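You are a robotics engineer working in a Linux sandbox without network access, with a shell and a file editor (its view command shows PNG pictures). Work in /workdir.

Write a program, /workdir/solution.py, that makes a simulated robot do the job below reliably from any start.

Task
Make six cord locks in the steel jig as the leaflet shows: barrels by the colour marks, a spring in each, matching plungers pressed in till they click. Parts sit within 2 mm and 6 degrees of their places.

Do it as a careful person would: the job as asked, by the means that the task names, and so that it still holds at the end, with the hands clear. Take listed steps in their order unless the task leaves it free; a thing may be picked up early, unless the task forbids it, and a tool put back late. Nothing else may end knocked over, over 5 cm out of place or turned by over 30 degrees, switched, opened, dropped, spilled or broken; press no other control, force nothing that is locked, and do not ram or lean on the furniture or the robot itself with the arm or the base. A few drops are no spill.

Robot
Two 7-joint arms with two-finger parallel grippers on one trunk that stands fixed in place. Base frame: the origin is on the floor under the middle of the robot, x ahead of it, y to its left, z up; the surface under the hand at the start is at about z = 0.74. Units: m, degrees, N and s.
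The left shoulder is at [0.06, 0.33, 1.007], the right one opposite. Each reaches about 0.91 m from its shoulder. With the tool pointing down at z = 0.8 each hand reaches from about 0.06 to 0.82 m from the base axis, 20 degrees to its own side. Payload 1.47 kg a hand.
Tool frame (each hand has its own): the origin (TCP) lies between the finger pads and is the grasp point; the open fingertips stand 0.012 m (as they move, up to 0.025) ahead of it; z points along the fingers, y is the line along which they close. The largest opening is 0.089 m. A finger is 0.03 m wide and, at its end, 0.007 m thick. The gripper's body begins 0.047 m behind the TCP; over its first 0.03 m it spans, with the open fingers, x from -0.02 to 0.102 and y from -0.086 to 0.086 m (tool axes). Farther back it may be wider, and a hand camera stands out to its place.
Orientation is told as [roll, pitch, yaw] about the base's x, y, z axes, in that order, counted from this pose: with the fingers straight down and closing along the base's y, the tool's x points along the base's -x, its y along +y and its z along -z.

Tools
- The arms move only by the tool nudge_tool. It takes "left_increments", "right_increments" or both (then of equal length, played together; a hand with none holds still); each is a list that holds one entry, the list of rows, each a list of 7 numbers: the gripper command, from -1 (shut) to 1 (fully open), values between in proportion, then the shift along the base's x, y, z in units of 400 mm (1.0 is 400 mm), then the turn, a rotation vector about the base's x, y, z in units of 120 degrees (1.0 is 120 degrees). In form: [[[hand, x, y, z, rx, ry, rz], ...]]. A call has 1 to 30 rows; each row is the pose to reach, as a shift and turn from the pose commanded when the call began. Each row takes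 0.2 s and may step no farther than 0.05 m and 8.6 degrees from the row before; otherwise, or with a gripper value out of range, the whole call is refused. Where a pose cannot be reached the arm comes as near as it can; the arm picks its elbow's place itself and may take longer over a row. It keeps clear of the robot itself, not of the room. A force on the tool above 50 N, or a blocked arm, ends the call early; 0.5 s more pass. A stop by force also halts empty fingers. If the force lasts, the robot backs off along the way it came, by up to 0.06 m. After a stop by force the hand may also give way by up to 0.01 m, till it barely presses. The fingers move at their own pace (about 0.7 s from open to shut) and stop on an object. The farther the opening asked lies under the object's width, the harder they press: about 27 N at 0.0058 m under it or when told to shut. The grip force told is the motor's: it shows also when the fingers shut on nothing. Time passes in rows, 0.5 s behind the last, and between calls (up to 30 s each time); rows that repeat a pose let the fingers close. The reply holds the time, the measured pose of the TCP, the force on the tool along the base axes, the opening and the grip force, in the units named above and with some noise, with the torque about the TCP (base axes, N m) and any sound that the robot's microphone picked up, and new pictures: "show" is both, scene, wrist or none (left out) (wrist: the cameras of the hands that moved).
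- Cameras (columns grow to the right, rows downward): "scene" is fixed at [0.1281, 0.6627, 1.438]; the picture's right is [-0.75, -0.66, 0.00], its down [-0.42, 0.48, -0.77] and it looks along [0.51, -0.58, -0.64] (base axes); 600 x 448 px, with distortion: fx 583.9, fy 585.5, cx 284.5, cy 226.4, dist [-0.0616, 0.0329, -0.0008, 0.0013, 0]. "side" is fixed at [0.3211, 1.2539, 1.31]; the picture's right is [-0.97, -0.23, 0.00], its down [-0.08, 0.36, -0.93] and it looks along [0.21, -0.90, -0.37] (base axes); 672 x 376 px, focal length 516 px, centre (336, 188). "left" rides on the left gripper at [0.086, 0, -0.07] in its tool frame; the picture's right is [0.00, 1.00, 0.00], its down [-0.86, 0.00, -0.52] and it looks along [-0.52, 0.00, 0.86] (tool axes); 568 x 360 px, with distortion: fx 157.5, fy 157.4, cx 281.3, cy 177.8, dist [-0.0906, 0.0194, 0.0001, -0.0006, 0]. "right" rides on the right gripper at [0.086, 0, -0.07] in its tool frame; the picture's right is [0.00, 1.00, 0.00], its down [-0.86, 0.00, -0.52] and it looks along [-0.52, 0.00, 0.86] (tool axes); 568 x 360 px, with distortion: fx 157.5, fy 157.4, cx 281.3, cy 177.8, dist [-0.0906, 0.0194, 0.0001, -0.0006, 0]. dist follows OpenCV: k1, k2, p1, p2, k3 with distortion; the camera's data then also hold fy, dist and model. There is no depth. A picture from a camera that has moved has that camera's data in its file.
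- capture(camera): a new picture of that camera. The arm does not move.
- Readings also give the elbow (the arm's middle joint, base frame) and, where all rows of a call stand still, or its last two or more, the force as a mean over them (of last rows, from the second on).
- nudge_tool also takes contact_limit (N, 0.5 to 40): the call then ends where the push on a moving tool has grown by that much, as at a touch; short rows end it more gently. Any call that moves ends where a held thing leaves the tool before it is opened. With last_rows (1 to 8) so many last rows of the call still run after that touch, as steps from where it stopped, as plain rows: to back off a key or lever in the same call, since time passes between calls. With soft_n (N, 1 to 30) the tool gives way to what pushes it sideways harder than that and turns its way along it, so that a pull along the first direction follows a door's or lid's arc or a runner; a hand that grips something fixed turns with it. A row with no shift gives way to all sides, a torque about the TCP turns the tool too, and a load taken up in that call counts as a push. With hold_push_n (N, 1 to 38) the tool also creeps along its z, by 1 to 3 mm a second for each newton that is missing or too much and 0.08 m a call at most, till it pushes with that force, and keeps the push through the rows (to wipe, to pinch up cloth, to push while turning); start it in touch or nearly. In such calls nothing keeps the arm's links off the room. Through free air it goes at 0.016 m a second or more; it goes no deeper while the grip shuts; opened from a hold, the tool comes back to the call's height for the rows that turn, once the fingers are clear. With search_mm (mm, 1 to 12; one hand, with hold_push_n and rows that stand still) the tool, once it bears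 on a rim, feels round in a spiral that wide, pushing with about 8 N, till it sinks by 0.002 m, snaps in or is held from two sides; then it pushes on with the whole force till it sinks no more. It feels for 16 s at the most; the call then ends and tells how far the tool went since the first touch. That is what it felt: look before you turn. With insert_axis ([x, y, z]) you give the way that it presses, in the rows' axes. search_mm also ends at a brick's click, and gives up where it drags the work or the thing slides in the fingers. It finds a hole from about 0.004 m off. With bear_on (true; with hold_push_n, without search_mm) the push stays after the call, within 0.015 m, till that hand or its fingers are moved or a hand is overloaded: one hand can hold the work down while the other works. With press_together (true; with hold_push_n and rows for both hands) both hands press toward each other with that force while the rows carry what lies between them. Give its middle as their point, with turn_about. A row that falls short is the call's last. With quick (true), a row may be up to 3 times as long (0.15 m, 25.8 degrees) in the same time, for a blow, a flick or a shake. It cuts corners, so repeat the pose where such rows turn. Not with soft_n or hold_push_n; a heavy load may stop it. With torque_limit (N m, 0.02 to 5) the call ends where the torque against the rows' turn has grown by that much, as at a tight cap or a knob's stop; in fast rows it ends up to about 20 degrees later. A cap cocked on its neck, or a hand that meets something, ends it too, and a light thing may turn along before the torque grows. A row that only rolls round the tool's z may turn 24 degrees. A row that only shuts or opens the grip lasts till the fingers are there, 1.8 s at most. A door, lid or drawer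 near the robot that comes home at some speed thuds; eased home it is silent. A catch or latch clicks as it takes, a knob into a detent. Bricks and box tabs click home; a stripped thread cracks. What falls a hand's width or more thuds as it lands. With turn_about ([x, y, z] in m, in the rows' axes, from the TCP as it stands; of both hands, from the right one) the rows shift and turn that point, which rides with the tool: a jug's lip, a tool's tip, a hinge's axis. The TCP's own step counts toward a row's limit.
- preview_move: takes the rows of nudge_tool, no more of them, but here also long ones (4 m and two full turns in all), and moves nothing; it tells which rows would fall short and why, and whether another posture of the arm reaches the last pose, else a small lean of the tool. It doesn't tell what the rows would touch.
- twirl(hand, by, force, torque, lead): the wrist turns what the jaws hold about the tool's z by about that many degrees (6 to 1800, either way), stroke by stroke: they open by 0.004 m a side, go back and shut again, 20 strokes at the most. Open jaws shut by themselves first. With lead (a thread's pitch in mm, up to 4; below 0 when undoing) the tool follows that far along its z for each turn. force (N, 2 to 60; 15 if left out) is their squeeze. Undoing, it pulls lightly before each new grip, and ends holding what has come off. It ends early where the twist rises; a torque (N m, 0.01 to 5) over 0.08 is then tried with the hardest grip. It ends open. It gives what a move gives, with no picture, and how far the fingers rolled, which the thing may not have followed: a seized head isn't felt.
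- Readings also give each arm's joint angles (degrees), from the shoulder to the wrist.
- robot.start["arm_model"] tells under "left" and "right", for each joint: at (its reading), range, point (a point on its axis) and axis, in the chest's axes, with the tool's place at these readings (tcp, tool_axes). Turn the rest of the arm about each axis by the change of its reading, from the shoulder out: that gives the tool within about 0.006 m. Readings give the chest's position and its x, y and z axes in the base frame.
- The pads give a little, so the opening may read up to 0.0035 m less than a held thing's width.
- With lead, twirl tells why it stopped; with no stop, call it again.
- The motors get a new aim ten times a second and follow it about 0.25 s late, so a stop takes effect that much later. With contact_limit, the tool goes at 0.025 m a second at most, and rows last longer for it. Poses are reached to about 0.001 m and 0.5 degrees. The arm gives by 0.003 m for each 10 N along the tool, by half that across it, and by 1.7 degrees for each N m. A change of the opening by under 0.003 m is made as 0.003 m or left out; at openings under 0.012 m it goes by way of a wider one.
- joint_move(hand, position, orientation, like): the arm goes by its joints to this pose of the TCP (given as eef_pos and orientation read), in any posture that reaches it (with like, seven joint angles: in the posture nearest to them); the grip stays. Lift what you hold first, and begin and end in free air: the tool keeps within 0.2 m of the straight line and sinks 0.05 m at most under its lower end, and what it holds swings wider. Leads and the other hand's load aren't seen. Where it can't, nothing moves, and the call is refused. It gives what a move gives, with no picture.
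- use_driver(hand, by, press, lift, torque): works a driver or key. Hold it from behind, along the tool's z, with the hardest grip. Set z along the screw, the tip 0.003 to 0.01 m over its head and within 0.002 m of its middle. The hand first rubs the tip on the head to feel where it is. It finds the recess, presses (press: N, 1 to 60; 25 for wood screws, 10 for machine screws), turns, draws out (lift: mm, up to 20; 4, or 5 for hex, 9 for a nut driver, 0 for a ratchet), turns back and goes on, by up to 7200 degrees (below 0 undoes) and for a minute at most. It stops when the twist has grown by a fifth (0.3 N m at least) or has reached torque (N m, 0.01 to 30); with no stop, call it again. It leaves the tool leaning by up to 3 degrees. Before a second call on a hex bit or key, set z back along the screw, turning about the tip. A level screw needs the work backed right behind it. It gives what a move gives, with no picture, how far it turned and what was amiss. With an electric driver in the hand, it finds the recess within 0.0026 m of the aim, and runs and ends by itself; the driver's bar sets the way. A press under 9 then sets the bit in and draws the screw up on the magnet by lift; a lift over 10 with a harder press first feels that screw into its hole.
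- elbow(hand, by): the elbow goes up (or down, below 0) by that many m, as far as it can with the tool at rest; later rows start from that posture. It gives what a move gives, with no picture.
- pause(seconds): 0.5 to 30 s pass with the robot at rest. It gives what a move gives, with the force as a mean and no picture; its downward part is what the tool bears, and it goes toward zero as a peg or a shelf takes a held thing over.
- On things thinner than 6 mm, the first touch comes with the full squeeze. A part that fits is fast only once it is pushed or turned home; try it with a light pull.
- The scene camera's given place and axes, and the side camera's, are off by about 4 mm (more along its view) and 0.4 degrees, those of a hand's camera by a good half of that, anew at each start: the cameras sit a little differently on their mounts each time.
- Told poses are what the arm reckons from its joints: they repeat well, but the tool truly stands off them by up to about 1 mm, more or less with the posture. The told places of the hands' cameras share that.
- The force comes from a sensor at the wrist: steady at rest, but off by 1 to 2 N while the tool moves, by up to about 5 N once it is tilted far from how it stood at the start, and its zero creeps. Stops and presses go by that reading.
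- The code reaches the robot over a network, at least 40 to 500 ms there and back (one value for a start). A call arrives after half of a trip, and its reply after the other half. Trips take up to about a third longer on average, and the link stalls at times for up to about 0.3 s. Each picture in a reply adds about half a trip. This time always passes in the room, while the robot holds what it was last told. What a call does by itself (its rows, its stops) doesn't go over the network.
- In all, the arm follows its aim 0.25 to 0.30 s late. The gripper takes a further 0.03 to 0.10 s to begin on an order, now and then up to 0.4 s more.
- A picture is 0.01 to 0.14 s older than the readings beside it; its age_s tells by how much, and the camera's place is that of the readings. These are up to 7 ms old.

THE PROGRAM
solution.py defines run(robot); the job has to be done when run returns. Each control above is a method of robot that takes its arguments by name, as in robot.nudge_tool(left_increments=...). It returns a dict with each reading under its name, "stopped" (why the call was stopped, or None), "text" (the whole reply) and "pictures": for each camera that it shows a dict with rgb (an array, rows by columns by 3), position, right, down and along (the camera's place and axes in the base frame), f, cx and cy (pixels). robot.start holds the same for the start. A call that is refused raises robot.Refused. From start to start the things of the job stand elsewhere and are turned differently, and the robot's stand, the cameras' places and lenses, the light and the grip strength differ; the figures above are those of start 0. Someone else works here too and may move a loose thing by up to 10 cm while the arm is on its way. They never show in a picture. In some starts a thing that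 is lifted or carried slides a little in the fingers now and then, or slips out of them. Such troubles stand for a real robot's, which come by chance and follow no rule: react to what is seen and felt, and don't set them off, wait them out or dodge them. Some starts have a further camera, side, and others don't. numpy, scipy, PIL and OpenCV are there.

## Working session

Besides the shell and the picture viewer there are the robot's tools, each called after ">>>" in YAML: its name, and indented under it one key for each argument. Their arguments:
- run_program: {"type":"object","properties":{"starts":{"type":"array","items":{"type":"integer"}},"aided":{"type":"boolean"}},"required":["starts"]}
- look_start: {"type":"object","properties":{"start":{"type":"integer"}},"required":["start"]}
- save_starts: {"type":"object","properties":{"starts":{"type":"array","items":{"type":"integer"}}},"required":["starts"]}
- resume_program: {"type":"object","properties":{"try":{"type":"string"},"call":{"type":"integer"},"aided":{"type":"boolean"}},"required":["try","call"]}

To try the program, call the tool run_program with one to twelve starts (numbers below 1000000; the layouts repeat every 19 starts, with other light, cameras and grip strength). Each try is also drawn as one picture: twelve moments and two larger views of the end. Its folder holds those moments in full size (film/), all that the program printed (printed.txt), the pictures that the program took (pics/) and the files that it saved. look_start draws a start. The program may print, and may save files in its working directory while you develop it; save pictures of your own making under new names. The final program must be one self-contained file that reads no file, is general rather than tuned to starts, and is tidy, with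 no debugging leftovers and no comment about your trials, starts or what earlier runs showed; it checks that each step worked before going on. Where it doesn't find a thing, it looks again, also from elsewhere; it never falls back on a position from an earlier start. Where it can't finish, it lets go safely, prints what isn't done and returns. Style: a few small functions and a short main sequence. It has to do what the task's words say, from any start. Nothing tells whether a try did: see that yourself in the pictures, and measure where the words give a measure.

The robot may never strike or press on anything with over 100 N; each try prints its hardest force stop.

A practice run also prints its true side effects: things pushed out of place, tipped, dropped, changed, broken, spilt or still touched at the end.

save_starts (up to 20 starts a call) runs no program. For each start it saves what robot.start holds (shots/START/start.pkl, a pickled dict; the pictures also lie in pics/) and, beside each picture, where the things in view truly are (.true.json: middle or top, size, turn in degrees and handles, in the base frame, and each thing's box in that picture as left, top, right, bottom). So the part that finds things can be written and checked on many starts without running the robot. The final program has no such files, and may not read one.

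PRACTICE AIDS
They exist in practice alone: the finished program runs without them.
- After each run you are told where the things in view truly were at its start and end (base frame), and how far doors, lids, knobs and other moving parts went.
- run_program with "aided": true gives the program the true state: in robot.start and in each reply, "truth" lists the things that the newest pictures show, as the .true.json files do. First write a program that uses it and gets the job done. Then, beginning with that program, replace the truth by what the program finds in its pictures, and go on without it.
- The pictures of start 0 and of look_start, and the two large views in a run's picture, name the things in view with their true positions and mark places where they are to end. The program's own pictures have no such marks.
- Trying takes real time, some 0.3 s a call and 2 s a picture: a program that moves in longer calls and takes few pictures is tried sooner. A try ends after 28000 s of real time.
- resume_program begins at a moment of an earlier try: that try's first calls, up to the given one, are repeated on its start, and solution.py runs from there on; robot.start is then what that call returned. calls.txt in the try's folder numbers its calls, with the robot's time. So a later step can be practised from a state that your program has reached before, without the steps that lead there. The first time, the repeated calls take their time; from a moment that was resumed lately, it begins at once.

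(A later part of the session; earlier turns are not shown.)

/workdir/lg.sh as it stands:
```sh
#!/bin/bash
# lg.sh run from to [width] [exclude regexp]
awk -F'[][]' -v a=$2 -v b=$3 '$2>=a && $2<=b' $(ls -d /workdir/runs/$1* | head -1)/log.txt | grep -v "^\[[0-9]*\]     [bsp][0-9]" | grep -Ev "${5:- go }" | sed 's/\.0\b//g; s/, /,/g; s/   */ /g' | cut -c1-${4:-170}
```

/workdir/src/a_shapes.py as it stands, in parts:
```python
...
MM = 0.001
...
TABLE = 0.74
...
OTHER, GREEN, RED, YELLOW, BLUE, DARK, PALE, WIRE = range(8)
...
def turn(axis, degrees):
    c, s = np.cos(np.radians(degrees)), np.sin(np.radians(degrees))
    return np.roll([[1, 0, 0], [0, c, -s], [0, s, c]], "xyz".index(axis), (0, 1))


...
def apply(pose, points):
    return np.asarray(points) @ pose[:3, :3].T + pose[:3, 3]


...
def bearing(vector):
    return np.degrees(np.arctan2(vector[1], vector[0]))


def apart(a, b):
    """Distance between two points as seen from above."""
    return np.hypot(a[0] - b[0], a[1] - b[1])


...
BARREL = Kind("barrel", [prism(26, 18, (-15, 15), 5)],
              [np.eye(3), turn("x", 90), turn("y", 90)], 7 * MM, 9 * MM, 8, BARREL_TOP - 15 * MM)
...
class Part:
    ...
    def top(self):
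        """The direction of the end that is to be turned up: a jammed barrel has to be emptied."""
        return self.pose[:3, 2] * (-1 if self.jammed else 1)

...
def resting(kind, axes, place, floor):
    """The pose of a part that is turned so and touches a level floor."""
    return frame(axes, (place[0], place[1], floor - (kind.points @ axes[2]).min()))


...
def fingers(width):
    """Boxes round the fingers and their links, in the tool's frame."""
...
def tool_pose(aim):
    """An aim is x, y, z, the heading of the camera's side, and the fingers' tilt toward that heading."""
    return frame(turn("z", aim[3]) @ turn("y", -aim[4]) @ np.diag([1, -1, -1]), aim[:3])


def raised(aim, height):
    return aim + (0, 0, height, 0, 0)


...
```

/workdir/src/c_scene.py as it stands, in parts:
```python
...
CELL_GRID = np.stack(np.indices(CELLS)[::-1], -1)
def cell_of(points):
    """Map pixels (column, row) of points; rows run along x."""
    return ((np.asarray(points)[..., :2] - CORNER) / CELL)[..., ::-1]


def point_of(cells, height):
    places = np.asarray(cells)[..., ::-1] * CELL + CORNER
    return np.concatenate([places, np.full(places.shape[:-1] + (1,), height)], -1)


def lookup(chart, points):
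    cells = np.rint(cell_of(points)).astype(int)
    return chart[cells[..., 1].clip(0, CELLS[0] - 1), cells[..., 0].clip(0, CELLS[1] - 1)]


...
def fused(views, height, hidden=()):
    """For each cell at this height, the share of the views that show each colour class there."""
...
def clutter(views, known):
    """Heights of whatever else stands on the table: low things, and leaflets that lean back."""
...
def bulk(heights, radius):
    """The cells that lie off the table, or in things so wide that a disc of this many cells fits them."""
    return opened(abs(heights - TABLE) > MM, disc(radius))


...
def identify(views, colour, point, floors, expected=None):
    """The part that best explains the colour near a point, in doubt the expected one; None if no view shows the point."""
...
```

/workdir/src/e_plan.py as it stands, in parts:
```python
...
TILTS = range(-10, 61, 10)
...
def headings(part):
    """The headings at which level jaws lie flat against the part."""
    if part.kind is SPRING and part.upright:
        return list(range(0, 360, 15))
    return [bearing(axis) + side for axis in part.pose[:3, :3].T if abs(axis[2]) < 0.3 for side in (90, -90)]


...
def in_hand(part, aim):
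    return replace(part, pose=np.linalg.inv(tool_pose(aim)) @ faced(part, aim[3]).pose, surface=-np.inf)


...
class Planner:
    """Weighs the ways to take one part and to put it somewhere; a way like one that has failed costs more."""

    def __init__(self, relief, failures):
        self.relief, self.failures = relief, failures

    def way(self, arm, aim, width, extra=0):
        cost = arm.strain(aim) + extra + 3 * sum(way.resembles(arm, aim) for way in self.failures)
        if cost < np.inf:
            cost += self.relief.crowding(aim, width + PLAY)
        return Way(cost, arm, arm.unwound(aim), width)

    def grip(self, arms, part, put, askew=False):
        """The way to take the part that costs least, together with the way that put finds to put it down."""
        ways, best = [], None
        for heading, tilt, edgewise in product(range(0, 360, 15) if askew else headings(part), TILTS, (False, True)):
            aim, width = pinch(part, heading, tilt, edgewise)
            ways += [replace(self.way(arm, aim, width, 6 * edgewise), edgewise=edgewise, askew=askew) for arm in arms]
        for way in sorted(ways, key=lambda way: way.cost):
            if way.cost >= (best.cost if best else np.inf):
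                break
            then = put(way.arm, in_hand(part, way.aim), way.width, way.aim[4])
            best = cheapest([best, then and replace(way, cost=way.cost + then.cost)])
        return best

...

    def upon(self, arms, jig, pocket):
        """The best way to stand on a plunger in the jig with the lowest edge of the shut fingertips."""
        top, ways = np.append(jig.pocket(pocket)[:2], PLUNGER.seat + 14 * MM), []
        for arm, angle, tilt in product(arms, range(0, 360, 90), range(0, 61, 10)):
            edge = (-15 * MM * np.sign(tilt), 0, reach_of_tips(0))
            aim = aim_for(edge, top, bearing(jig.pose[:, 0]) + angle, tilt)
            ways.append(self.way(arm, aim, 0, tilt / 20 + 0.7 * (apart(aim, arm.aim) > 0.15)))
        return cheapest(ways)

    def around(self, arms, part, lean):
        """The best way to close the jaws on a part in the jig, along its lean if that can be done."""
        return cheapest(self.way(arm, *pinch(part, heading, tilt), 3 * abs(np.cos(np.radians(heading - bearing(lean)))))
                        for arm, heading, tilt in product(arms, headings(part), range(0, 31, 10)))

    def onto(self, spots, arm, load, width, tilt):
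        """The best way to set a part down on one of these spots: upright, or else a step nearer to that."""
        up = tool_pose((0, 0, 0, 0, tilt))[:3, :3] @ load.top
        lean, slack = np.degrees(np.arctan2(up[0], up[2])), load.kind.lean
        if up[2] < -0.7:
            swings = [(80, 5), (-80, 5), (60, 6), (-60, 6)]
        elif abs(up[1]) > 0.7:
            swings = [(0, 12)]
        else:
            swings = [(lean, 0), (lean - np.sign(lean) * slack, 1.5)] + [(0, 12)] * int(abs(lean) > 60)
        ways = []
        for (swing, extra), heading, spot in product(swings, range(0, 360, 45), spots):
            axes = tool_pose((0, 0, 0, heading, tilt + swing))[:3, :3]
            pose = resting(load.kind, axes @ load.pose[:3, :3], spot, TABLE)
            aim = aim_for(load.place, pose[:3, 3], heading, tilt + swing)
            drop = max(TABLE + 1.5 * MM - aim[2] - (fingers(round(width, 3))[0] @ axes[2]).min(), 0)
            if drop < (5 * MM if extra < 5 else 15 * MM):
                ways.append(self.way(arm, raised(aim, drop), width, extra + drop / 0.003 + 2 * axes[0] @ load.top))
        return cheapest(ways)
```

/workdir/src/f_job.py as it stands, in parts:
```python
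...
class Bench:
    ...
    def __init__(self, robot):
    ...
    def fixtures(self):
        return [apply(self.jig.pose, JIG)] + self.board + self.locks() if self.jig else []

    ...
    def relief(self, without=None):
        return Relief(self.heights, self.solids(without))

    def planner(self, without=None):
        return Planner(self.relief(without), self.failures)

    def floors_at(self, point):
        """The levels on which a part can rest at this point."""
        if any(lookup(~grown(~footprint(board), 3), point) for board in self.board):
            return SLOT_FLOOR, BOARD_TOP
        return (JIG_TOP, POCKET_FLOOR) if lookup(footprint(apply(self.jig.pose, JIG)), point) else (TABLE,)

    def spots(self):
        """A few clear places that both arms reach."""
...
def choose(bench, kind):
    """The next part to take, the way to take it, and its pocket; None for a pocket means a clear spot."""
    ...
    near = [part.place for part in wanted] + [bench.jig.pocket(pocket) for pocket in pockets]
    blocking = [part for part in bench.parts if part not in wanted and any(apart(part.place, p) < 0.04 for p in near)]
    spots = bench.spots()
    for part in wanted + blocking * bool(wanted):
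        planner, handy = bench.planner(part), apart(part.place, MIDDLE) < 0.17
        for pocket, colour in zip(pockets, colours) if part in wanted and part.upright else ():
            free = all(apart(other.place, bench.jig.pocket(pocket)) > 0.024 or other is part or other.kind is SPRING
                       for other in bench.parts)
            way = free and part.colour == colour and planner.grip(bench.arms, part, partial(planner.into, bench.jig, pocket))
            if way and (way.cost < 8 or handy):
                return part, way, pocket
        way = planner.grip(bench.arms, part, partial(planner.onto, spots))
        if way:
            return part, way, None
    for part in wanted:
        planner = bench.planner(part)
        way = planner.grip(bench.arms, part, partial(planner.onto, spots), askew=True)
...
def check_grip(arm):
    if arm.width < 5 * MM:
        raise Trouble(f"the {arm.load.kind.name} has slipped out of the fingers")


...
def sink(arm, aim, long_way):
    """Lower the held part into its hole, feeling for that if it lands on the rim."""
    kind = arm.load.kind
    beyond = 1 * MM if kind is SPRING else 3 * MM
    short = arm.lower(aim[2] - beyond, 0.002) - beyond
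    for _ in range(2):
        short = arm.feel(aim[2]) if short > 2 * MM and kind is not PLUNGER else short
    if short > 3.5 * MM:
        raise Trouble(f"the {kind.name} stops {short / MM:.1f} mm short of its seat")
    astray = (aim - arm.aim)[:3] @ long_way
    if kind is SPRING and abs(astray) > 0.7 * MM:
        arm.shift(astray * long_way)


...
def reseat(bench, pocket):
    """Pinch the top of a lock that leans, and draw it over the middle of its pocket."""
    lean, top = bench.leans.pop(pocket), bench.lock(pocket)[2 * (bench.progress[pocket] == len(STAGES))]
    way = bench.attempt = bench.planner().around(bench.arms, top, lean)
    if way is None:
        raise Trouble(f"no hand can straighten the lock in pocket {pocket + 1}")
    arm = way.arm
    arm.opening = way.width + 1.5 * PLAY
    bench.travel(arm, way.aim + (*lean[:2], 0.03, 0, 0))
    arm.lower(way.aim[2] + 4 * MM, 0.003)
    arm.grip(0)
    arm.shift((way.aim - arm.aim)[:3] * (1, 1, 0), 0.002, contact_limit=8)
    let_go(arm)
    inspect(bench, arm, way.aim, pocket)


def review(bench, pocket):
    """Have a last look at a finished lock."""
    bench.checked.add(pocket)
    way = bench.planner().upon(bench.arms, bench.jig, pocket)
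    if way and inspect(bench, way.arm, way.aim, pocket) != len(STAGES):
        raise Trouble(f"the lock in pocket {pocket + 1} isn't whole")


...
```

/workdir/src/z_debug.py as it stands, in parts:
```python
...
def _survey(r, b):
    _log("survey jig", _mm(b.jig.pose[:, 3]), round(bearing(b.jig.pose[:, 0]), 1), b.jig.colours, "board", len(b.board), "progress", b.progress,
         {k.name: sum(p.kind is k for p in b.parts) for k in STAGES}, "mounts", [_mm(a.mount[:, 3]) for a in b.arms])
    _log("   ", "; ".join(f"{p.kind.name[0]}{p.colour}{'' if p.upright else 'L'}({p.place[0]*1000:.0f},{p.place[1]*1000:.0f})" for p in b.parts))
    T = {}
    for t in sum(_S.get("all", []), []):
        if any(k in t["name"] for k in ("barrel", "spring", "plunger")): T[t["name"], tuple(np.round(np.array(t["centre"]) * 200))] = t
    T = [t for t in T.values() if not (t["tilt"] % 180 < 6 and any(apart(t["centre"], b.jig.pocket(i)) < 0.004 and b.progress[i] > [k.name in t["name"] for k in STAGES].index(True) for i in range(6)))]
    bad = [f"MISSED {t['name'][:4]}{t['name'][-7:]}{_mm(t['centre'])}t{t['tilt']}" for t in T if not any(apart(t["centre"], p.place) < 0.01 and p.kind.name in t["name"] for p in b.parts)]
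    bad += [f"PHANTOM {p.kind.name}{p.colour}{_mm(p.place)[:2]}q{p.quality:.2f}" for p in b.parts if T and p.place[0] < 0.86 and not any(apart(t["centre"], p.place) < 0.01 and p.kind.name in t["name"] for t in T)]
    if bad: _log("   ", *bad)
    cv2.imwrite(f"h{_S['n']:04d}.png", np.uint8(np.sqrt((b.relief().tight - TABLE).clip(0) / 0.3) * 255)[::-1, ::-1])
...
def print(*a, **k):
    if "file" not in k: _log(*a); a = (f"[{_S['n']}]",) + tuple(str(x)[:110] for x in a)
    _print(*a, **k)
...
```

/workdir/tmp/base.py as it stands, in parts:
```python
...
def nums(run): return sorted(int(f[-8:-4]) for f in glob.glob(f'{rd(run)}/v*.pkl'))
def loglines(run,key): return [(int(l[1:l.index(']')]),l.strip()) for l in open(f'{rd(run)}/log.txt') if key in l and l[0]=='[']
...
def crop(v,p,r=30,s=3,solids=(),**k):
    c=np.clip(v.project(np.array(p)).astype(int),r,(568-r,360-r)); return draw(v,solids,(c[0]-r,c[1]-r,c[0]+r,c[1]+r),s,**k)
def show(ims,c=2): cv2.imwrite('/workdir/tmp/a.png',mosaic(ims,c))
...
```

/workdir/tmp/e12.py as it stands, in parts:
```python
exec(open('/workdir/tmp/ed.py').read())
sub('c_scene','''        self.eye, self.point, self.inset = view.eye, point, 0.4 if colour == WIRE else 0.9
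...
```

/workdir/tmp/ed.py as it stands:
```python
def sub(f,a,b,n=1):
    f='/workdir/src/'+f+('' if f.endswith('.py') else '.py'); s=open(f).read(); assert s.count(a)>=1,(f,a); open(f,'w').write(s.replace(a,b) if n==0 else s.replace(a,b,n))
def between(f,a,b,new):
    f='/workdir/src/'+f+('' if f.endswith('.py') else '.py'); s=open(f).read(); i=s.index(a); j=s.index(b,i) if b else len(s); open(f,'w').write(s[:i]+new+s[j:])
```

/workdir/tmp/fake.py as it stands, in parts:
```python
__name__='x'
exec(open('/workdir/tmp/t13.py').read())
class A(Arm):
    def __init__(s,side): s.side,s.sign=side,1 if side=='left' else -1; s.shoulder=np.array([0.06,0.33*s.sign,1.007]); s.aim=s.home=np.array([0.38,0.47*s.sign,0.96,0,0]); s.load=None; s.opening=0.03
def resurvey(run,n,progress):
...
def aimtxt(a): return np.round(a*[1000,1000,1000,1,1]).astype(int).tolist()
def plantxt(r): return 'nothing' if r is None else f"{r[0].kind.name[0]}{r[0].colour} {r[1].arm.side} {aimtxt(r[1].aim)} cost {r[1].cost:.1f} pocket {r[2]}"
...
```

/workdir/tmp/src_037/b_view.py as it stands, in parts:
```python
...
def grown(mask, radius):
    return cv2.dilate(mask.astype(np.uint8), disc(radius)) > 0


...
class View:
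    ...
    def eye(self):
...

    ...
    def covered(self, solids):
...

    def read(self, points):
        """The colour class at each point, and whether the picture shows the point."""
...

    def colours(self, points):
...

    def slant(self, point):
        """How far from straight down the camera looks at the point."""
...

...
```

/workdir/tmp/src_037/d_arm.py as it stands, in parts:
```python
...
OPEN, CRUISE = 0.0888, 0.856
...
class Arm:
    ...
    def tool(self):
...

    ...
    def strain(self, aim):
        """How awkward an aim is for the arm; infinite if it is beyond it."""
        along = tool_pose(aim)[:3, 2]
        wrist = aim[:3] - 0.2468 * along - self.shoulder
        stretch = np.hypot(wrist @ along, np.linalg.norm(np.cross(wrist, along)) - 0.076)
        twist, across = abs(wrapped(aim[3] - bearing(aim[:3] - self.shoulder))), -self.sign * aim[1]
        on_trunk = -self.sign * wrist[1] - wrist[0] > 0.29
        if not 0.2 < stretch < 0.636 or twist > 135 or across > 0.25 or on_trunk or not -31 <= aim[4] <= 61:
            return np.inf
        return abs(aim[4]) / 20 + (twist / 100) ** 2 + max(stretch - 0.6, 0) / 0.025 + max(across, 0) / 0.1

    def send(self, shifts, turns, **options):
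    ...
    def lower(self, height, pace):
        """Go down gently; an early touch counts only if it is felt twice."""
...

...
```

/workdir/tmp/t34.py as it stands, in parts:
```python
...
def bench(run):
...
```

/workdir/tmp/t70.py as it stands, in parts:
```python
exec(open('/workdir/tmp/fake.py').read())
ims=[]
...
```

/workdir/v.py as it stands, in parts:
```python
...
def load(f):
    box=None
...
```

```bash
cd /workdir; for d in runs/02[2-9]* runs/03[0-6]*; do echo "== $d $(wc -l < $d/printed.txt) $(grep -c . $d/calls.txt)"; head -c 420 $d/printed.txt | tr '\n' '|'; echo; done | cut -c1-480
```

```text
== runs/022_start2 10 6
== runs/023_start2 11 122
the hand fell short of its aim|[634.3, 678.8, 790.2, 32.0, 74.0] [-7.1, 65.6, -29.9, 110.5, 3.2, -63.8, 27.6] []|the hand fell short of its aim|[634.5, 678.7, 775.5, 30.0, 66.0] [-10.2, 60.6, -28.4, 112.1, -7.1, -55.4, 28.2] []|the hand fell short of its aim|[670.0, 550.0, 779.9, -1.0, 68.0] [-16.1, 61.0, -21.2, 107.5, -34.8, -66.4, 24.3] []|[636.5, 425.0, 788.0, -30.0, 74.0] [-15.3, 64.4, -20.3, 104.5, -56.2, -81.9,
== runs/024_start2 17 841
[41] Trouble: the spring has jammed in pocket 1|[150] Trouble: no barrel gets any nearer to the jig|[246] Trouble: no barrel gets any nearer to the jig|[334] Trouble: no barrel gets any nearer to the jig|[428] Trouble: no barrel gets any nearer to the jig|[524] Trouble: no barrel gets any nearer to the jig|[618] Trouble: no barrel gets any nearer to the jig|[664] Trouble: no barrel gets any nearer to the jig|[720] Tr
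== runs/025_start2 19 557
[65] Trouble: the hand fell short of its aim|[148] Trouble: the hand fell short of its aim|[202] Trouble: pocket 2 isn't ready for its plunger|[238] Trouble: no barrel is in sight that a hand can take|[270] Trouble: no barrel gets any nearer to the jig|[302] Trouble: no barrel is in sight that a hand can take|[332] Trouble: no barrel is in sight that a hand can take|[352] Trouble: no barrel gets any nearer to the jig
== runs/026_start2 20 562
[31] Trouble: the move was stopped: stopped in row 11 (left hand): the held thing left the tool; the commanded pose is now t|[101] tipped 1 rel d=[-2.6, 2.8, 3.0] yaw=-28.0 tilt=21|[101] Trouble: the barrel leans in pocket 2|[132] reseated 1 rel d=[-0.4, -0.1, 0.0] yaw=-27.0 tilt=0|[141] Trouble: the move was stopped: stopped in row 8 (left hand): the held thing left the tool; the commanded pose is now th|[167] Troub
== runs/027_start2 19 774
[41] Trouble: the spring has jammed in pocket 1|[103] Trouble: no barrel gets any nearer to the jig|[165] Trouble: no barrel gets any nearer to the jig|[229] Trouble: no barrel gets any nearer to the jig|[283] Trouble: no barrel gets any nearer to the jig|[339] Trouble: no barrel gets any nearer to the jig|[401] Trouble: no barrel gets any nearer to the jig|[459] Trouble: no barrel gets any nearer to the jig|[521] Tr
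== runs/028_start2 23 245
[41] Trouble: the spring has jammed in pocket 1|[89] Trouble: the hand fell short of its aim|[92] Trouble: the hand fell short of its aim|[96] Trouble: it found no way there; nothing moved|[100] Trouble: it found no way there; nothing moved|[104] Trouble: it found no way there; nothing moved|[108] Trouble: it found no way there; nothing moved|[112] Trouble: it found no way there; nothing moved|[116] Trouble: it found
== runs/029_start2 13 109
bad [-135.  -27.   93.  113. -152.  -69.  127.] [0.38 0.47 0.96]|   direct [-25. -23.   1. 141.   0.  62. -24.]|bad [ -92.   40.   97.  114.  140.  -75. -161.] [0.38 0.47 0.96]|   direct [-23. -23.  -0. 140.   0.  63. -24.]|  prep failed [  12.   20.   46.  100.  149.    0. -138.] [ 0.47 -0.2   1.04]|  prep failed [-132.  -44.  159.   73. -157.  -37.  163.] [ 0.57 -0.05  0.85]|  prep failed [-45. -28.  82. 106. -23. 
== runs/030_start2 3 214
[-137.5, -22.4, 98.0, 112.1, -156.0, -66.6, 131.1]|right [ 0.38 -0.47  0.96  0.    0.  ] ok [-21.5, -22.9, -1.8, 140.6, -1.1, 62.4, -22.8]|left [0.38 0.47 0.96 0.   0.  ] ok [-23.7, -23.0, 0.1, 140.8, 0.1, 62.2, -23.6]|
== runs/031_start2 26 144
True left|bad [-136.  -27.   93.  113. -152.  -69.  126.] [0.38 0.47 0.96]|   ahead/own True [-86. -35.  41. 105. -91. -50. 114.]|   ahead/posture False [-86. -35.  41. 105. -91. -50. 114.]|   home False [-86. -35.  41. 105. -91. -50. 114.]|bad [-137.  -25.   95.  113. -155.  -68.  129.] [0.37 0.47 0.96]|   ahead/own True [-86. -35.  42. 105. -91. -50. 115.]|   ahead/posture False [-86. -35.  42. 105. -91. -50. 115.]
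== runs/032_start2 14 24
== runs/033_start2 12 145
bad [-136.  -27.   93.  113. -151.  -69.  126.] [0.38 0.47 0.96]|   straight [-23. -23.  -1. 141.   0.  62. -24.] 0.026|bad [-137.  -25.   95.  113. -154.  -68.  128.] [0.37 0.47 0.96]|   straight [-23. -23.  -0. 140.  -0.  62. -24.] 0.026|bad [ -92.   39.   97.  114.  140.  -75. -161.] [0.38 0.47 0.96]|   straight [-23. -23.  -1. 140.  -0.  62. -23.] 0.026|bad [-142.  -33.  138.  100. -164.  -71.  164.] [0.42 0.29 0
== runs/034_start2 19 605
[41] Trouble: the spring has jammed in pocket 1|[148] Trouble: no barrel gets any nearer to the jig|[184] Trouble: no barrel is in sight that a hand can take|[220] Trouble: no barrel is in sight that a hand can take|[254] Trouble: no barrel is in sight that a hand can take|[290] Trouble: no barrel is in sight that a hand can take|[327] Trouble: no barrel is in sight that a hand can take|[363] Trouble: no barrel is in
== runs/035_start1 2 193
[114] skip 3 AttributeError("'NoneType' object has no attribute 'top'")|[193] calls 193 real s 352 moves 237 pics 47|
== runs/035_start12 4 168
[57] skip 2 Trouble('the hand fell short of its aim')|[105] skip 3 Trouble('the hand fell short of its aim')|[146] skip 1 AttributeError("'NoneType' object has no attribute 'top'")|[168] calls 168 real s 357 moves 242 pics 49|
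== runs/035_start5 3 138
[37] skip 2 AttributeError("'NoneType' object has no attribute 'top'")|[55] skip 3 AttributeError("'NoneType' object has no attribute 'top'")|[138] calls 138 real s 247 moves 160 pics 28|
== runs/035_start8 4 179
[133] skip 3 Trouble('the hand fell short of its aim')|[135] skip 0 AttributeError("'NoneType' object has no attribute 'arm'")|[157] skip 1 AttributeError("'NoneType' object has no attribute 'top'")|[179] calls 179 real s 391 moves 271 pics 49|
== runs/036_start2 18 995
[41] Trouble: the spring has jammed in pocket 1|[162] Trouble: the move was stopped: stopped in row 6 (left hand): the held thing left the tool; the commanded pose is now th|[206] Trouble: the spring isn't where it seemed to be|[248] Trouble: the spring has jammed in pocket 2|[300] Trouble: the move was stopped: stopped in row 5 (left hand): the held thing left the tool; the commanded pose is now th|[381] tipped 1 re
```

```bash
cd /workdir; cp -r src tmp/src_038; cat tmp/ed.py; cat > tmp/e80.py <<'E'
exec(open('/workdir/tmp/ed.py').read())
sub('e_plan','''    def __init__(self, relief, failures):
        self.relief, self.failures = relief, failures
''','''    def __init__(self, arms, relief, failures):
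        self.arms, self.relief, self.failures = arms, relief, failures
        self.sequel = lru_cache(None)(self.sequel)
''')
sub('e_plan','def grip(self, arms, part, put, askew=False):','def grip(self, part, put, askew=False):')
sub('e_plan','edgewise=edgewise, askew=askew) for arm in arms]','edgewise=edgewise, askew=askew) for arm in self.arms]')
sub('e_plan','def upon(self, arms, jig, pocket):','def upon(self, jig, pocket):')
sub('e_plan','in product(arms, range(0, 360, 90)','in product(self.arms, range(0, 360, 90)')
sub('e_plan','def around(self, arms, part, lean):','def around(self, part, lean):')
sub('e_plan','in product(arms, headings(part)','in product(self.arms, headings(part)')
sub('e_plan','''    def onto(self, spots''','''    def sequel(self, x, y, heading):
        """What it will cost to stand up a part that is left lying here with its foot toward this heading."""
        aim = np.array([x, y, TABLE + 0.03, heading, TILTS[-1]])
        return min([self.way(arm, aim, 0.02).cost for arm in self.arms] + [15])

    def onto(self, spots''')
sub('e_plan','''            swings = [(80, 5), (-80, 5), (60, 6), (-60, 6)]
        elif abs(up[1]) > 0.7:
            swings = [(0, 12)]
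        else:
            swings = [(lean, 0), (lean - np.sign(lean) * slack, 1.5)] + [(0, 12)] * int(abs(lean) > 60)
''','''            swings = [(80, 0), (-80, 0), (60, 1), (-60, 1)]
        elif abs(up[1]) > 0.7:
            swings = [(0, 7)]
        else:
            swings = [(lean, 0), (lean - np.sign(lean) * slack, 1.5)] + [(0, 7)] * int(abs(lean) > 60)
''')
sub('e_plan','''            if drop < (5 * MM if extra < 5 else 15 * MM):
                ways.append(self.way(arm, raised(aim, drop), width, extra + drop / 0.003 + 2 * axes[0] @ load.top))
''','''            top = axes @ load.top
            if drop < (5 * MM if top[2] > 0.9 else 15 * MM):
                later = 0 if top[2] > 0.9 else self.sequel(*spot[:2], round(bearing(-top) / 15) * 15)
                ways.append(self.way(arm, raised(aim, drop), width, extra + drop / 0.003 + later))
''')
sub('d_arm','''        on_trunk = -self.sign * wrist[1] - wrist[0] > 0.29
        if not 0.2 < stretch < 0.636 or twist > 135 or across > 0.25 or on_trunk or not -31 <= aim[4] <= 61:
            return np.inf
        return abs(aim[4]) / 20 + (twist / 100) ** 2 + max(stretch - 0.6, 0) / 0.025 + max(across, 0) / 0.1
''','''        to_trunk = 0.29 + self.sign * wrist[1] + wrist[0]
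        if not 0.2 < stretch < 0.636 or twist > 135 or across > 0.25 or to_trunk < 0 or not -31 <= aim[4] <= 61:
            return np.inf
        tight = np.maximum([stretch - 0.6, 0.24 - stretch, 0.05 - to_trunk, across / 4], 0).sum()
        return abs(aim[4]) / 20 + (twist / 100) ** 2 + tight / 0.025
''')
s=open('/workdir/src/f_job.py').read()
s=s.replace('Planner(self.relief(without)','Planner(self.arms, self.relief(without)').replace('.grip(bench.arms, ','.grip(').replace('.upon(bench.arms, ','.upon(').replace('.around(bench.arms, ','.around(')
open('/workdir/src/f_job.py','w').write(s)
sub('f_job','''    short = arm.lower(aim[2] - beyond, 0.002) - beyond
''','''    short = arm.lower(aim[2] - beyond, 0.002) - beyond
    check_grip(arm)
''')
E
python3 tmp/e80.py; ./lg.sh 038_start40 0 2000 330 xxx | grep -B3 -A3 "robot's body" | head -20
```

```text
def sub(f,a,b,n=1):
    f='/workdir/src/'+f+('' if f.endswith('.py') else '.py'); s=open(f).read(); assert s.count(a)>=1,(f,a); open(f,'w').write(s.replace(a,b) if n==0 else s.replace(a,b,n))
def between(f,a,b,new):
    f='/workdir/src/'+f+('' if f.endswith('.py') else '.py'); s=open(f).read(); i=s.index(a); j=s.index(b,i) if b else len(s); open(f,'w').write(s[:i]+new+s[j:])
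[153] seen barrel3@[380.2,40.7,748.8] up=[-1,-0,-0] yaw=90 q=0.92 TRUE yell barrel d=[0.8,-0.7,0.2] yaw=-90 tilt=90
[154] go l [361.7,40.7,796.1,1,60] J [-20,-92,119,148,94,19,26]
[155] lower f=4 short=0 [361.7,40.7,766.5,1,60] F [0.1,-0.1,-0.5] w 35.1
[158] reply: ["left hand out of reach,approached as far as the arm can: row 7 (row 7: the arm would meet the robot's body; short by 0.002 m and 8 degrees)"]
[159] Trouble: row 1 steps farther than a row can; nothing moved
[162] reply: ["left hand out of reach,approached as far as the arm can: row 3 (row 3: the arm would meet the robot's body; short by 0.025 m and 2 degrees)"]
[162] GO FAILED left ([368.3,38.2,856,-7,44],[-21.6,-96.4,95,152.8,99.1,49.2,-2.4]) -> [[368.3,38.2,856,-7,44],[380,470,960,0,0],[380,470,960,0,0]] at [369.4,87.2,868.5,-6,39] [0.1,39,173.8] [-23.1,-93,88.7,158.4,95.9,54.7,-9.4] h: 0.0888|right_grasp_force: 0|right_joint angles: [-23,-22.8,-0.5,140.5,-0.4,62.4,-23.2]|right_elbow
[170] straighten l J [-23,-23,-1,141,0,62,-23]
[171] go l [452.9,87.2,803.3,-45,-30] J [14,37,25,96,-18,81,1]
```

```bash
cd /workdir; cat > tmp/e81.py <<'E'
exec(open('/workdir/tmp/ed.py').read())
between('d_arm','        to_trunk = 0.29','\n    def send','''        on_trunk = -self.sign * wrist[1] - wrist[0] > 0.29
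        if not 0.2 < stretch < 0.636 or twist > 135 or across > 0.25 or on_trunk or not -31 <= aim[4] <= 61:
            return np.inf
        limits = [stretch - 0.6, 0.24 - stretch, 0.22 - apart(wrist, -self.shoulder), across / 4]
        return abs(aim[4]) / 20 + (twist / 100) ** 2 + np.maximum(limits, 0).sum() / 0.025
''')
E
python3 tmp/e81.py; cat > tmp/t75.py <<'E'
exec(open('/workdir/tmp/fake.py').read())
def simulate(b,kind,steps=6):
    for _ in range(steps):
        t=time.time(); r=choose(b,kind); print('   ',plantxt(r),round(time.time()-t,1))
        if r is None: return
        part,way,pocket=r; b.parts.remove(part)
        if pocket is not None: b.progress[pocket]+=1; return
        load=in_hand(part,way.aim); w=b.planner().onto(b.spots(),way.arm,load,way.width,way.aim[4])
        pose=tool_pose(w.aim)@load.pose
        rests=[turn('z',y)@r@f for y in range(0,360,1) for r in kind.rests for f in (np.eye(3),turn('z',180))]
        R=max(rests,key=lambda R:np.trace(R.T@pose[:3,:3]))
        new=replace(part,pose=resting(kind,R,pose[:3,3],TABLE),surface=TABLE); b.parts.append(new); print('      ->',aimtxt(w.aim),new.top.round(2))
for run,n,prog,kind,pl,top in (('038_start51',248,[1,1,1,1,0,1],BARREL,(0.4,0.16),0),('038_start39',386,[1,1,0,1,1,1],BARREL,(0.36,0.14),0),('038_start40',140,[1,1,0,1,1,1],BARREL,(0.38,0.04),0)):
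    n=max(k for k,_ in loglines(run,'survey jig') if k<=n+3)
    b,vs=resurvey(run,n,prog); print(run,n,[np.round(s[:2]*1000).tolist() for s in b.spots()])
    b.parts=[p for p in b.parts if p.kind is not kind]; c=b.jig.colours[prog.index(0)]
    b.parts.append(Part(kind,c,resting(kind,turn('z',-90)@kind.rests[1],pl,TABLE))); print(b.parts[-1].top)
    simulate(b,kind)
E
python3 tmp/t75.py
```

```text
038_start51 248 [[400.0, 0.0], [440.0, -60.0], [400.0, 160.0]]
[-1. -0.  0.]
    b3 left [393, 160, 766, 0, 0] cost 10.1 pocket None 1.6
      -> [395, 5, 766, -45, 0] [-0.71  0.71  0.  ]
    b3 left [387, 13, 767, -45, 60] cost 4.5 pocket None 0.9
      -> [412, 148, 774, -45, -30] [0. 0. 1.]
    b3 left [400, 160, 777, 45, 0] cost 0.5 pocket 4 0.1
038_start39 386 [[360.0, -20.0], [400.0, 200.0], [480.0, 80.0]]
[-1. -0.  0.]
    b3 left [353, 140, 766, 0, 0] cost 10.5 pocket None 1.7
      -> [360, 27, 766, -90, 0] [0. 1. 0.]
    b3 left [360, 39, 767, -90, 60] cost 4.7 pocket None 0.8
      -> [372, 8, 774, -45, -30] [0. 0. 1.]
    b3 left [360, 20, 777, -135, 0] cost 1.0 pocket 2 0.1
038_start40 118 [[380.0, 40.0], [440.0, 100.0], [560.0, 40.0]]
[-1. -0.  0.]
    b3 left [361, 40, 767, 0, 60] cost 7.4 pocket None 1.4
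      -> [392, 28, 774, -45, -30] [0. 0. 1.]
    b3 left [380, 40, 777, 45, 0] cost 0.8 pocket 2 0.1
```

```bash
cd /workdir; grep -o "^\[[0-9]*\].*MISSED.*" runs/03[78]_*/log.txt | python3 -c "
import sys,re
for l in sys.stdin:
    run=l.split('/')[1]; n=re.search(r'\[(\d+)\]',l).group(1)
    m=re.findall(r'MISSED (\w+) ?(\w+)\[(.*?)\]t(\d+)',l)
    print(run,n,*[f'{a[:3]}{b[-7:]}({c})t{d}'.replace('.0','').replace(' ','') for a,b,c,d in m])
" | awk '{k=$1; for(i=3;i<=NF;i++){key=k" "$i; if(!(key in c)) o[++n]=key; c[key]=c[key]" "$2}} END{for(i=1;i<=n;i++) print o[i], c[o[i]]}' | cut -c1-140
```

```text
038_start39 blubarrel(370,99,755)t180  721
038_start40 larspring(607,73,745)t90  362
038_start42 larspring(621,72,769)t33  364
038_start42 larspring(642,64,765)t90  396
038_start42 larspring(643,62,765)t90  492 523 563 585 607 629 651 673 695 717 739 761
038_start42 larspring(580,86,761)t0  585
038_start42 larspring(663,58,761)t180  585
038_start42 larspring(540,101,761)t0  585
038_start42 larspring(623,71,761)t0  585
038_start42 larspring(707,-3,745)t90  585 673
038_start43 larspring(324,-119,749)t0  118
038_start43 larspring(526,122,769)t0  185 272 304 367 411 439 467 494 516 541 563 591 619 645
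038_start43 larspring(310,-109,745)t90  272
038_start46 yelbarrel(589,540,755)t0  180 290 318
038_start46 larspring(496,-74,759)t90  428
038_start47 larspring(708,174,769)t26  197
038_start48 larspring(773,191,769)t26  325
038_start51 blubarrel(728,471,755)t180  70
038_start51 blubarrel(314,74,749)t90  196 222
038_start51 larspring(603,-123,749)t0  222
038_start51 larspring(646,221,783)t53  588
038_start51 blubarrel(642,217,767)t12  632 664 712
038_start51 larspring(642,218,763)t12  632 664 712
038_start53 yelbarrel(334,339,755)t0  22
038_start53 larspring(500,108,769)t29  274
038_start53 larspring(381,166,769)t27  654
038_start53 larspring(381,166,769)t26  682
038_start54 blubarrel(597,340,755)t0  22
```

```bash
cd /workdir; cat > tmp/t76.py <<'E'
exec(open('/workdir/tmp/fake.py').read())
ims=[]
for run,n,col,p in (('038_start46',180,YELLOW,(589,540,755)),('038_start51',196,BLUE,(314,74,749)),('038_start53',22,YELLOW,(334,339,755)),('038_start54',22,BLUE,(597,340,755)),('038_start40',362,WIRE,(607,73,745)),('038_start42',673,WIRE,(707,-3,745)),('038_start43',118,WIRE,(324,-119,749)),('038_start43',272,WIRE,(310,-109,745)),('038_start51',222,WIRE,(603,-123,749))):
    prog=eval(re.search(r'progress (\[.*?\])',[l for k,l in loglines(run,'survey jig') if k==n][0]).group(1))
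    b,vs=resurvey(run,n,prog); p=np.array(p)/1000
    r=identify(vs,col,p,b.floors_at(p))
    barred = ~grown(~bulk(clutter(vs, b.fixtures()), 7), 10)
    print(run,n,None if r is None else (r.kind.name,(r.place*1000).round(),round(r.quality,2)),'barred',lookup(barred,p),[ (round(v.slant(p)),bool(v.read(p[None])[1][0])) for v in vs if v.slant(p)<65])
    vv=sorted([v for v in vs if v.slant(p)<70],key=lambda v:v.slant(p))[:2]
    ims+=[crop(v,p,26,3,r.solids if r and l else (),lab=l,txt=f'{run[-2:]} {v.slant(p):.0f}') for v in (vv*2)[:2] for l in (False,True)]
    sh=fused(vs,TABLE+16*MM if col!=WIRE else TABLE+6*MM); c=np.int32(cell_of(p)); ims.append(cv2.resize(np.uint8((sh@PAL)[...,::-1])[c[1]-26:c[1]+26,c[0]-26:c[0]+26][::-1,::-1],None,fx=3,fy=3,interpolation=0))
show(ims,10)
E
python3 tmp/t76.py
```

```text
038_start46 180 None barred False [(42, False), (31, False), (60, True), (63, False)]
038_start51 196 None barred False [(62, True), (59, False), (43, False), (64, True), (60, False), (44, False)]
038_start53 22 ('barrel', array([337., 343., 755.]), 0.44) barred False [(63, True), (43, True), (59, False), (59, False), (43, False)]
038_start54 22 None barred False [(60, True), (63, False), (43, False), (35, False), (35, False), (43, False)]
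038_start40 362 ('spring', array([607.,  72., 745.]), 0.81) barred False [(62, False), (58, True), (31, False), (42, False), (62, False), (58, True), (27, False), (40, False)]
038_start42 673 ('spring', array([708.,  -1., 745.]), 0.52) barred False [(61, False), (51, True), (17, True), (52, False), (65, False), (45, True), (59, False)]
038_start43 118 None barred False [(41, False), (59, False), (59, False), (43, False), (65, False), (60, True)]
038_start43 272 None barred False [(42, False), (59, False), (58, False), (41, False), (65, False), (60, True)]
038_start51 222 ('spring', array([ 602., -125.,  749.]), 0.63) barred False [(46, False), (34, True), (26, False), (42, False), (55, True), (59, False)]
```

View /workdir/tmp/a.png

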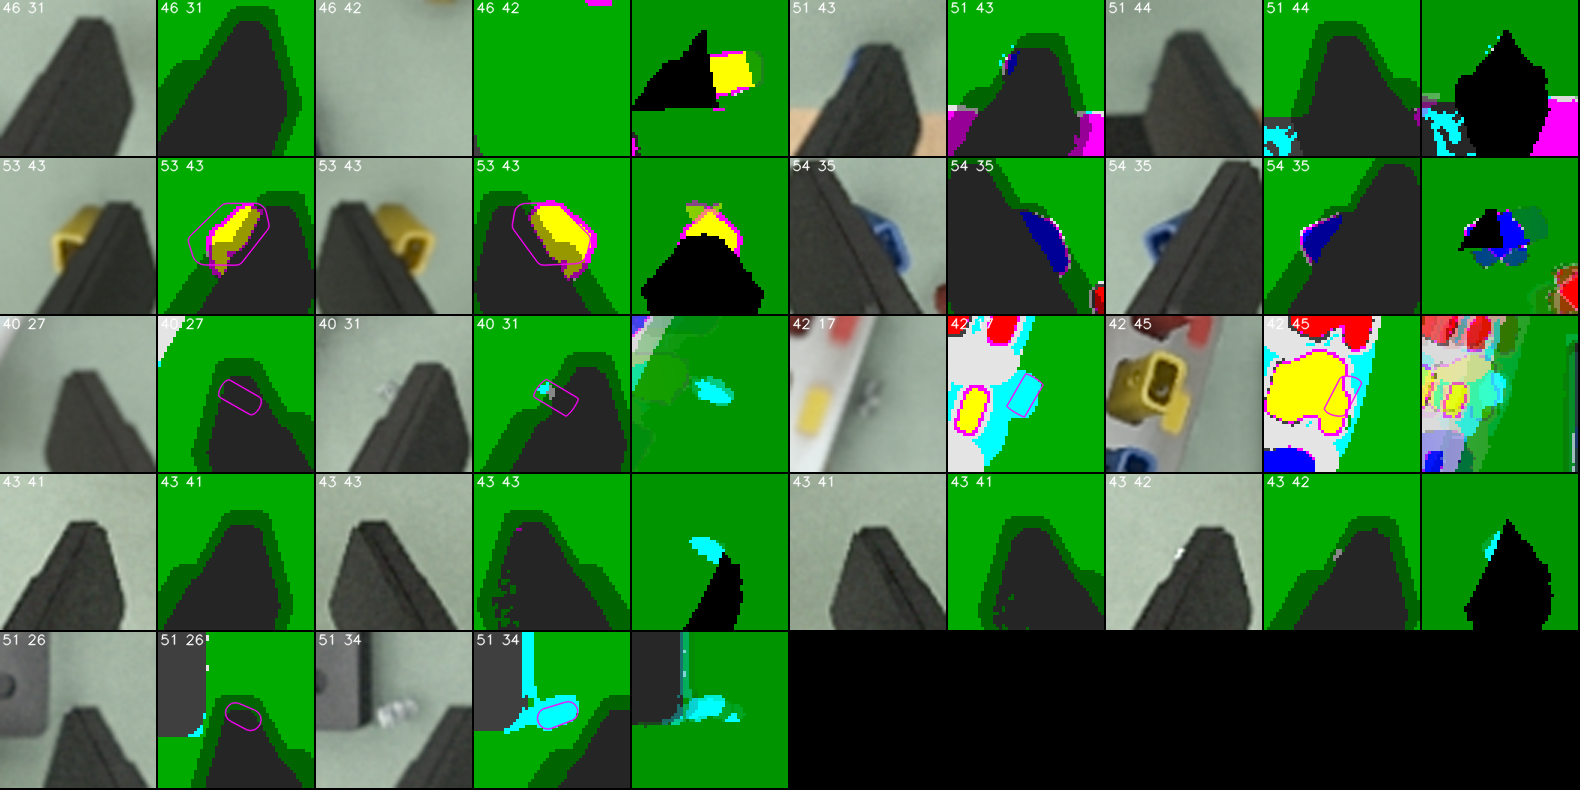

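```bash
cd /workdir; cat > tmp/t77.py <<'E'
exec(open('/workdir/tmp/fake.py').read())
v0=V('038_start53',nums('038_start53')[0]); rel=np.linalg.inv(v0.m['tool'])@v0.pose
def fake(aim,w):
    v=copy(v0); tool=tool_pose(aim); v.pose=tool@rel
    hand=grown(v.covered([apply(tool,p) for p in fingers(w)]),1.6); hand[285:]=True; v.open=np.uint8(~hand); return v
P=point_of(CELL_GRID[::3,::3],TABLE+0.012)
def vis(aim,w):
    v=fake(aim,w); ok=np.ones(P.shape[:2],bool)
    for d in ((0,0),(12,0),(-12,0),(0,12),(0,-12)): ok&=v.read(P+[d[0]*MM,d[1]*MM,0])[1]
    sl=np.degrees(np.arctan2(np.linalg.norm((P-v.eye)[...,:2],axis=2),v.eye[2]-P[...,2]))
    return np.where(ok,sl,90)
def cover(st):
    return np.min([vis(np.array([x,y,0.87,h,t]),w) for x,y,h,t,w in st],0)
zone=(P[...,0]>0.27)&(P[...,0]<0.86)&(abs(P[...,1]-0.1)<0.52)
def pat(ws,xs=(0.4,0.64),ys=(-0.27,-0.03,0.21,0.47),dy=0,ts=(10,30)):
    return [(x,y+dy*(i-0.5)*2,0,t,ws[(i*2+j%2)]) for i,(x,t) in enumerate(zip(xs,ts)) for j,y in enumerate(ys)]
ims=[];O=OPEN
for name,st in (('now',pat([O]*4)),('shut',pat([0]*4)),('near open',pat([O,O,0,0])),('far open',pat([0,0,O,O])),('alt',pat([O,0,0,O])),('alt2',pat([0,O,O,0])),('half',pat([0.04]*4)),('.02',pat([0.02]*4))):
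    c=cover(st); print(name,[round(100*(c[zone]>a).mean(),1) for a in (40,50,57)])
    im=cv2.applyColorMap(np.uint8(np.clip(c,0,64)*3.98),cv2.COLORMAP_JET); im[~zone]//=2; ims.append(cv2.resize(im[::-1,::-1],None,fx=1.5,fy=1.5,interpolation=0)); cv2.putText(ims[-1],name,(3,15),0,.5,(255,255,255))
show(ims,4)
E
python3 tmp/t77.py
```

```text
now [16.0, 8.2, 7.7]
shut [20.4, 9.6, 1.8]
near open [18.1, 6.3, 5.0]
far open [18.3, 11.5, 4.5]
alt [17.6, 7.3, 4.0]
alt2 [17.5, 7.7, 3.5]
half [23.3, 11.1, 6.2]
.02 [23.8, 11.9, 3.9]
```

View /workdir/tmp/a.png

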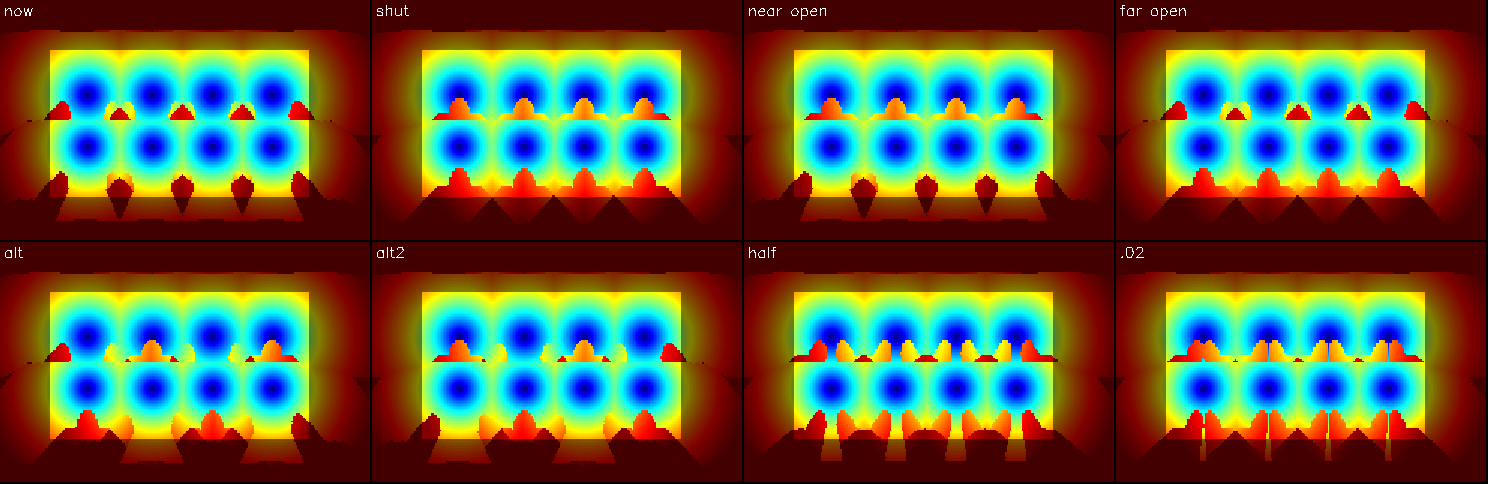

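```bash
cd /workdir; cat > tmp/t78.py <<'E'
src=open('/workdir/tmp/t77.py').read(); exec(src[:src.index('def pat')])
zone=(P[...,0]>0.25)&(P[...,0]<0.85)&(abs(P[...,1]-0.1)<0.52)
O=OPEN; ims=[]
def sym(half): return [(x,0.1+s*y,0,t,O) for s in (1,-1) for x,y,t in half]
for name,st in (('3x4',sym([(x,y,t) for x,t in ((0.3,10),(0.47,20),(0.64,30)) for y in (0.12,0.37)])),
  ('stag5',sym([(0.32,0.12,10),(0.32,0.37,10),(0.48,0.24,20),(0.64,0.12,30),(0.64,0.37,30)])),
  ('stag5b',sym([(0.32,0.2,10),(0.48,0.08,20),(0.46,0.4,20),(0.64,0.12,30),(0.64,0.37,30)])),
  ('stag6',sym([(0.3,0.1,10),(0.3,0.33,10),(0.47,0.08,20),(0.47,0.3,20),(0.64,0.12,30),(0.64,0.37,30)])),
  ('5c',sym([(0.31,0.1,10),(0.33,0.36,10),(0.49,0.2,10),(0.64,0.09,30),(0.64,0.35,30)])),
  ('5d',sym([(0.31,0.13,10),(0.36,0.38,10),(0.47,0.16,10),(0.64,0.09,30),(0.62,0.35,30)])),
  ('4',sym([(0.33,0.13,10),(0.4,0.38,10),(0.58,0.09,30),(0.64,0.33,30)])),
  ('5e',sym([(0.31,0.13,10),(0.33,0.38,10),(0.48,0.08,10),(0.64,0.14,30),(0.58,0.38,30)])),
  ):
    c=cover(st); print(name,[round(100*(c[zone]>a).mean(),1) for a in (40,50,57)])
    im=cv2.applyColorMap(np.uint8(np.clip(c,0,64)*3.98),cv2.COLORMAP_JET); im[~zone]//=2; ims.append(cv2.resize(im[::-1,::-1],None,fx=1.5,fy=1.5,interpolation=0)); cv2.putText(ims[-1],name,(3,15),0,.5,(255,255,255))
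show(ims,4)
E
python3 tmp/t78.py
```

```text
3x4 [2.0, 0.2, 0.2]
stag5 [8.6, 2.2, 0.8]
stag5b [10.8, 4.5, 1.8]
stag6 [6.5, 0.3, 0.3]
5c [9.3, 4.2, 1.3]
5d [8.9, 4.0, 2.5]
4 [16.8, 5.4, 4.3]
5e [10.3, 2.6, 2.4]
```

View /workdir/tmp/a.png

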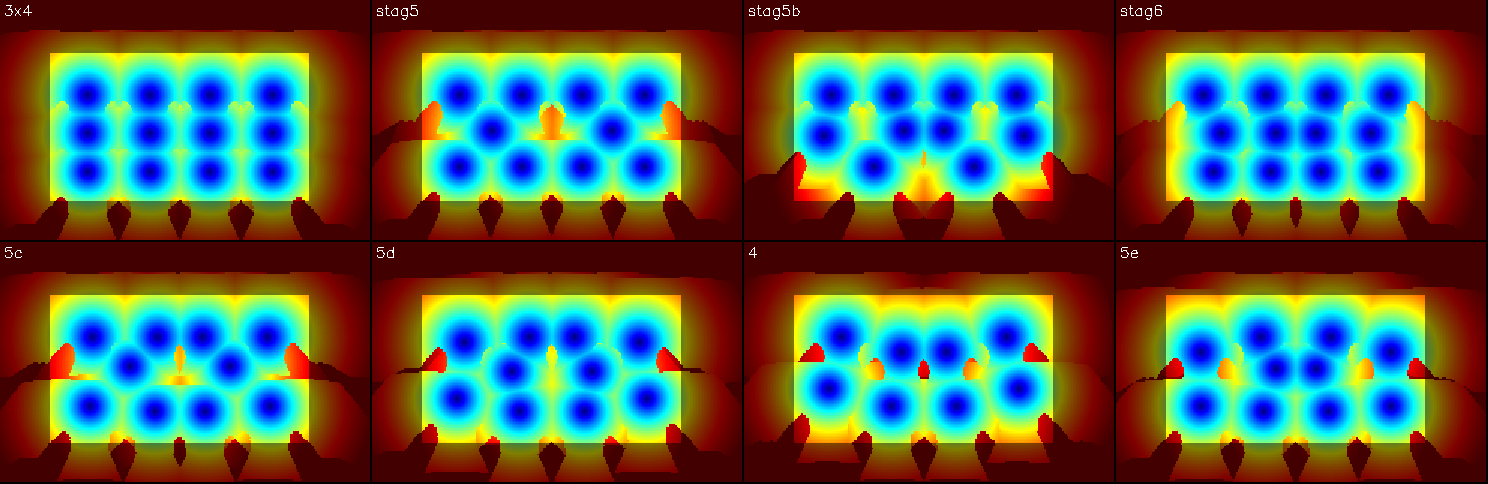

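```bash
cd /workdir; cat > tmp/t78.py <<'E'
src=open('/workdir/tmp/t77.py').read(); exec(src[:src.index('def pat')])
zone=(P[...,0]>0.25)&(P[...,0]<0.85)&(abs(P[...,1]-0.1)<0.52)
O=OPEN
for rows in (((0.33,0),(0.48,20),(0.64,30)),((0.32,0),(0.48,10),(0.64,30)),((0.34,10),(0.49,20),(0.64,30))):
    st=[(x,y,0,t,O) for x,t in rows for y in (-0.27,-0.03,0.21,0.47)]
    c=cover(st); print(rows,[round(100*(c[zone]>a).mean(),1) for a in (40,50,57)],[round(A('left' if y>0.1 else 'right').strain(np.array([x,y,0.87,0,t])),1) for x,y,h,t,w in st])
E
python3 tmp/t78.py
```

```text
((0.33, 0), (0.48, 20), (0.64, 30)) [5.3, 0.3, 0.3] [0.5, 0.2, 0.1, 0.1, 1.0, 1.1, 1.0, 1.0, 1.5, 1.6, 1.5, 1.5]
((0.32, 0), (0.48, 10), (0.64, 30)) [3.8, 0.1, 0.1] [0.8, 0.2, 0.2, 0.1, 0.5, 0.6, 0.5, 0.5, 1.5, 1.6, 1.5, 1.5]
((0.34, 10), (0.49, 20), (0.64, 30)) [4.6, 2.1, 2.1] [inf, 0.7, 1.6, 1.3, 1.0, 1.1, 1.0, 1.0, 1.5, 1.6, 1.5, 1.5]
```

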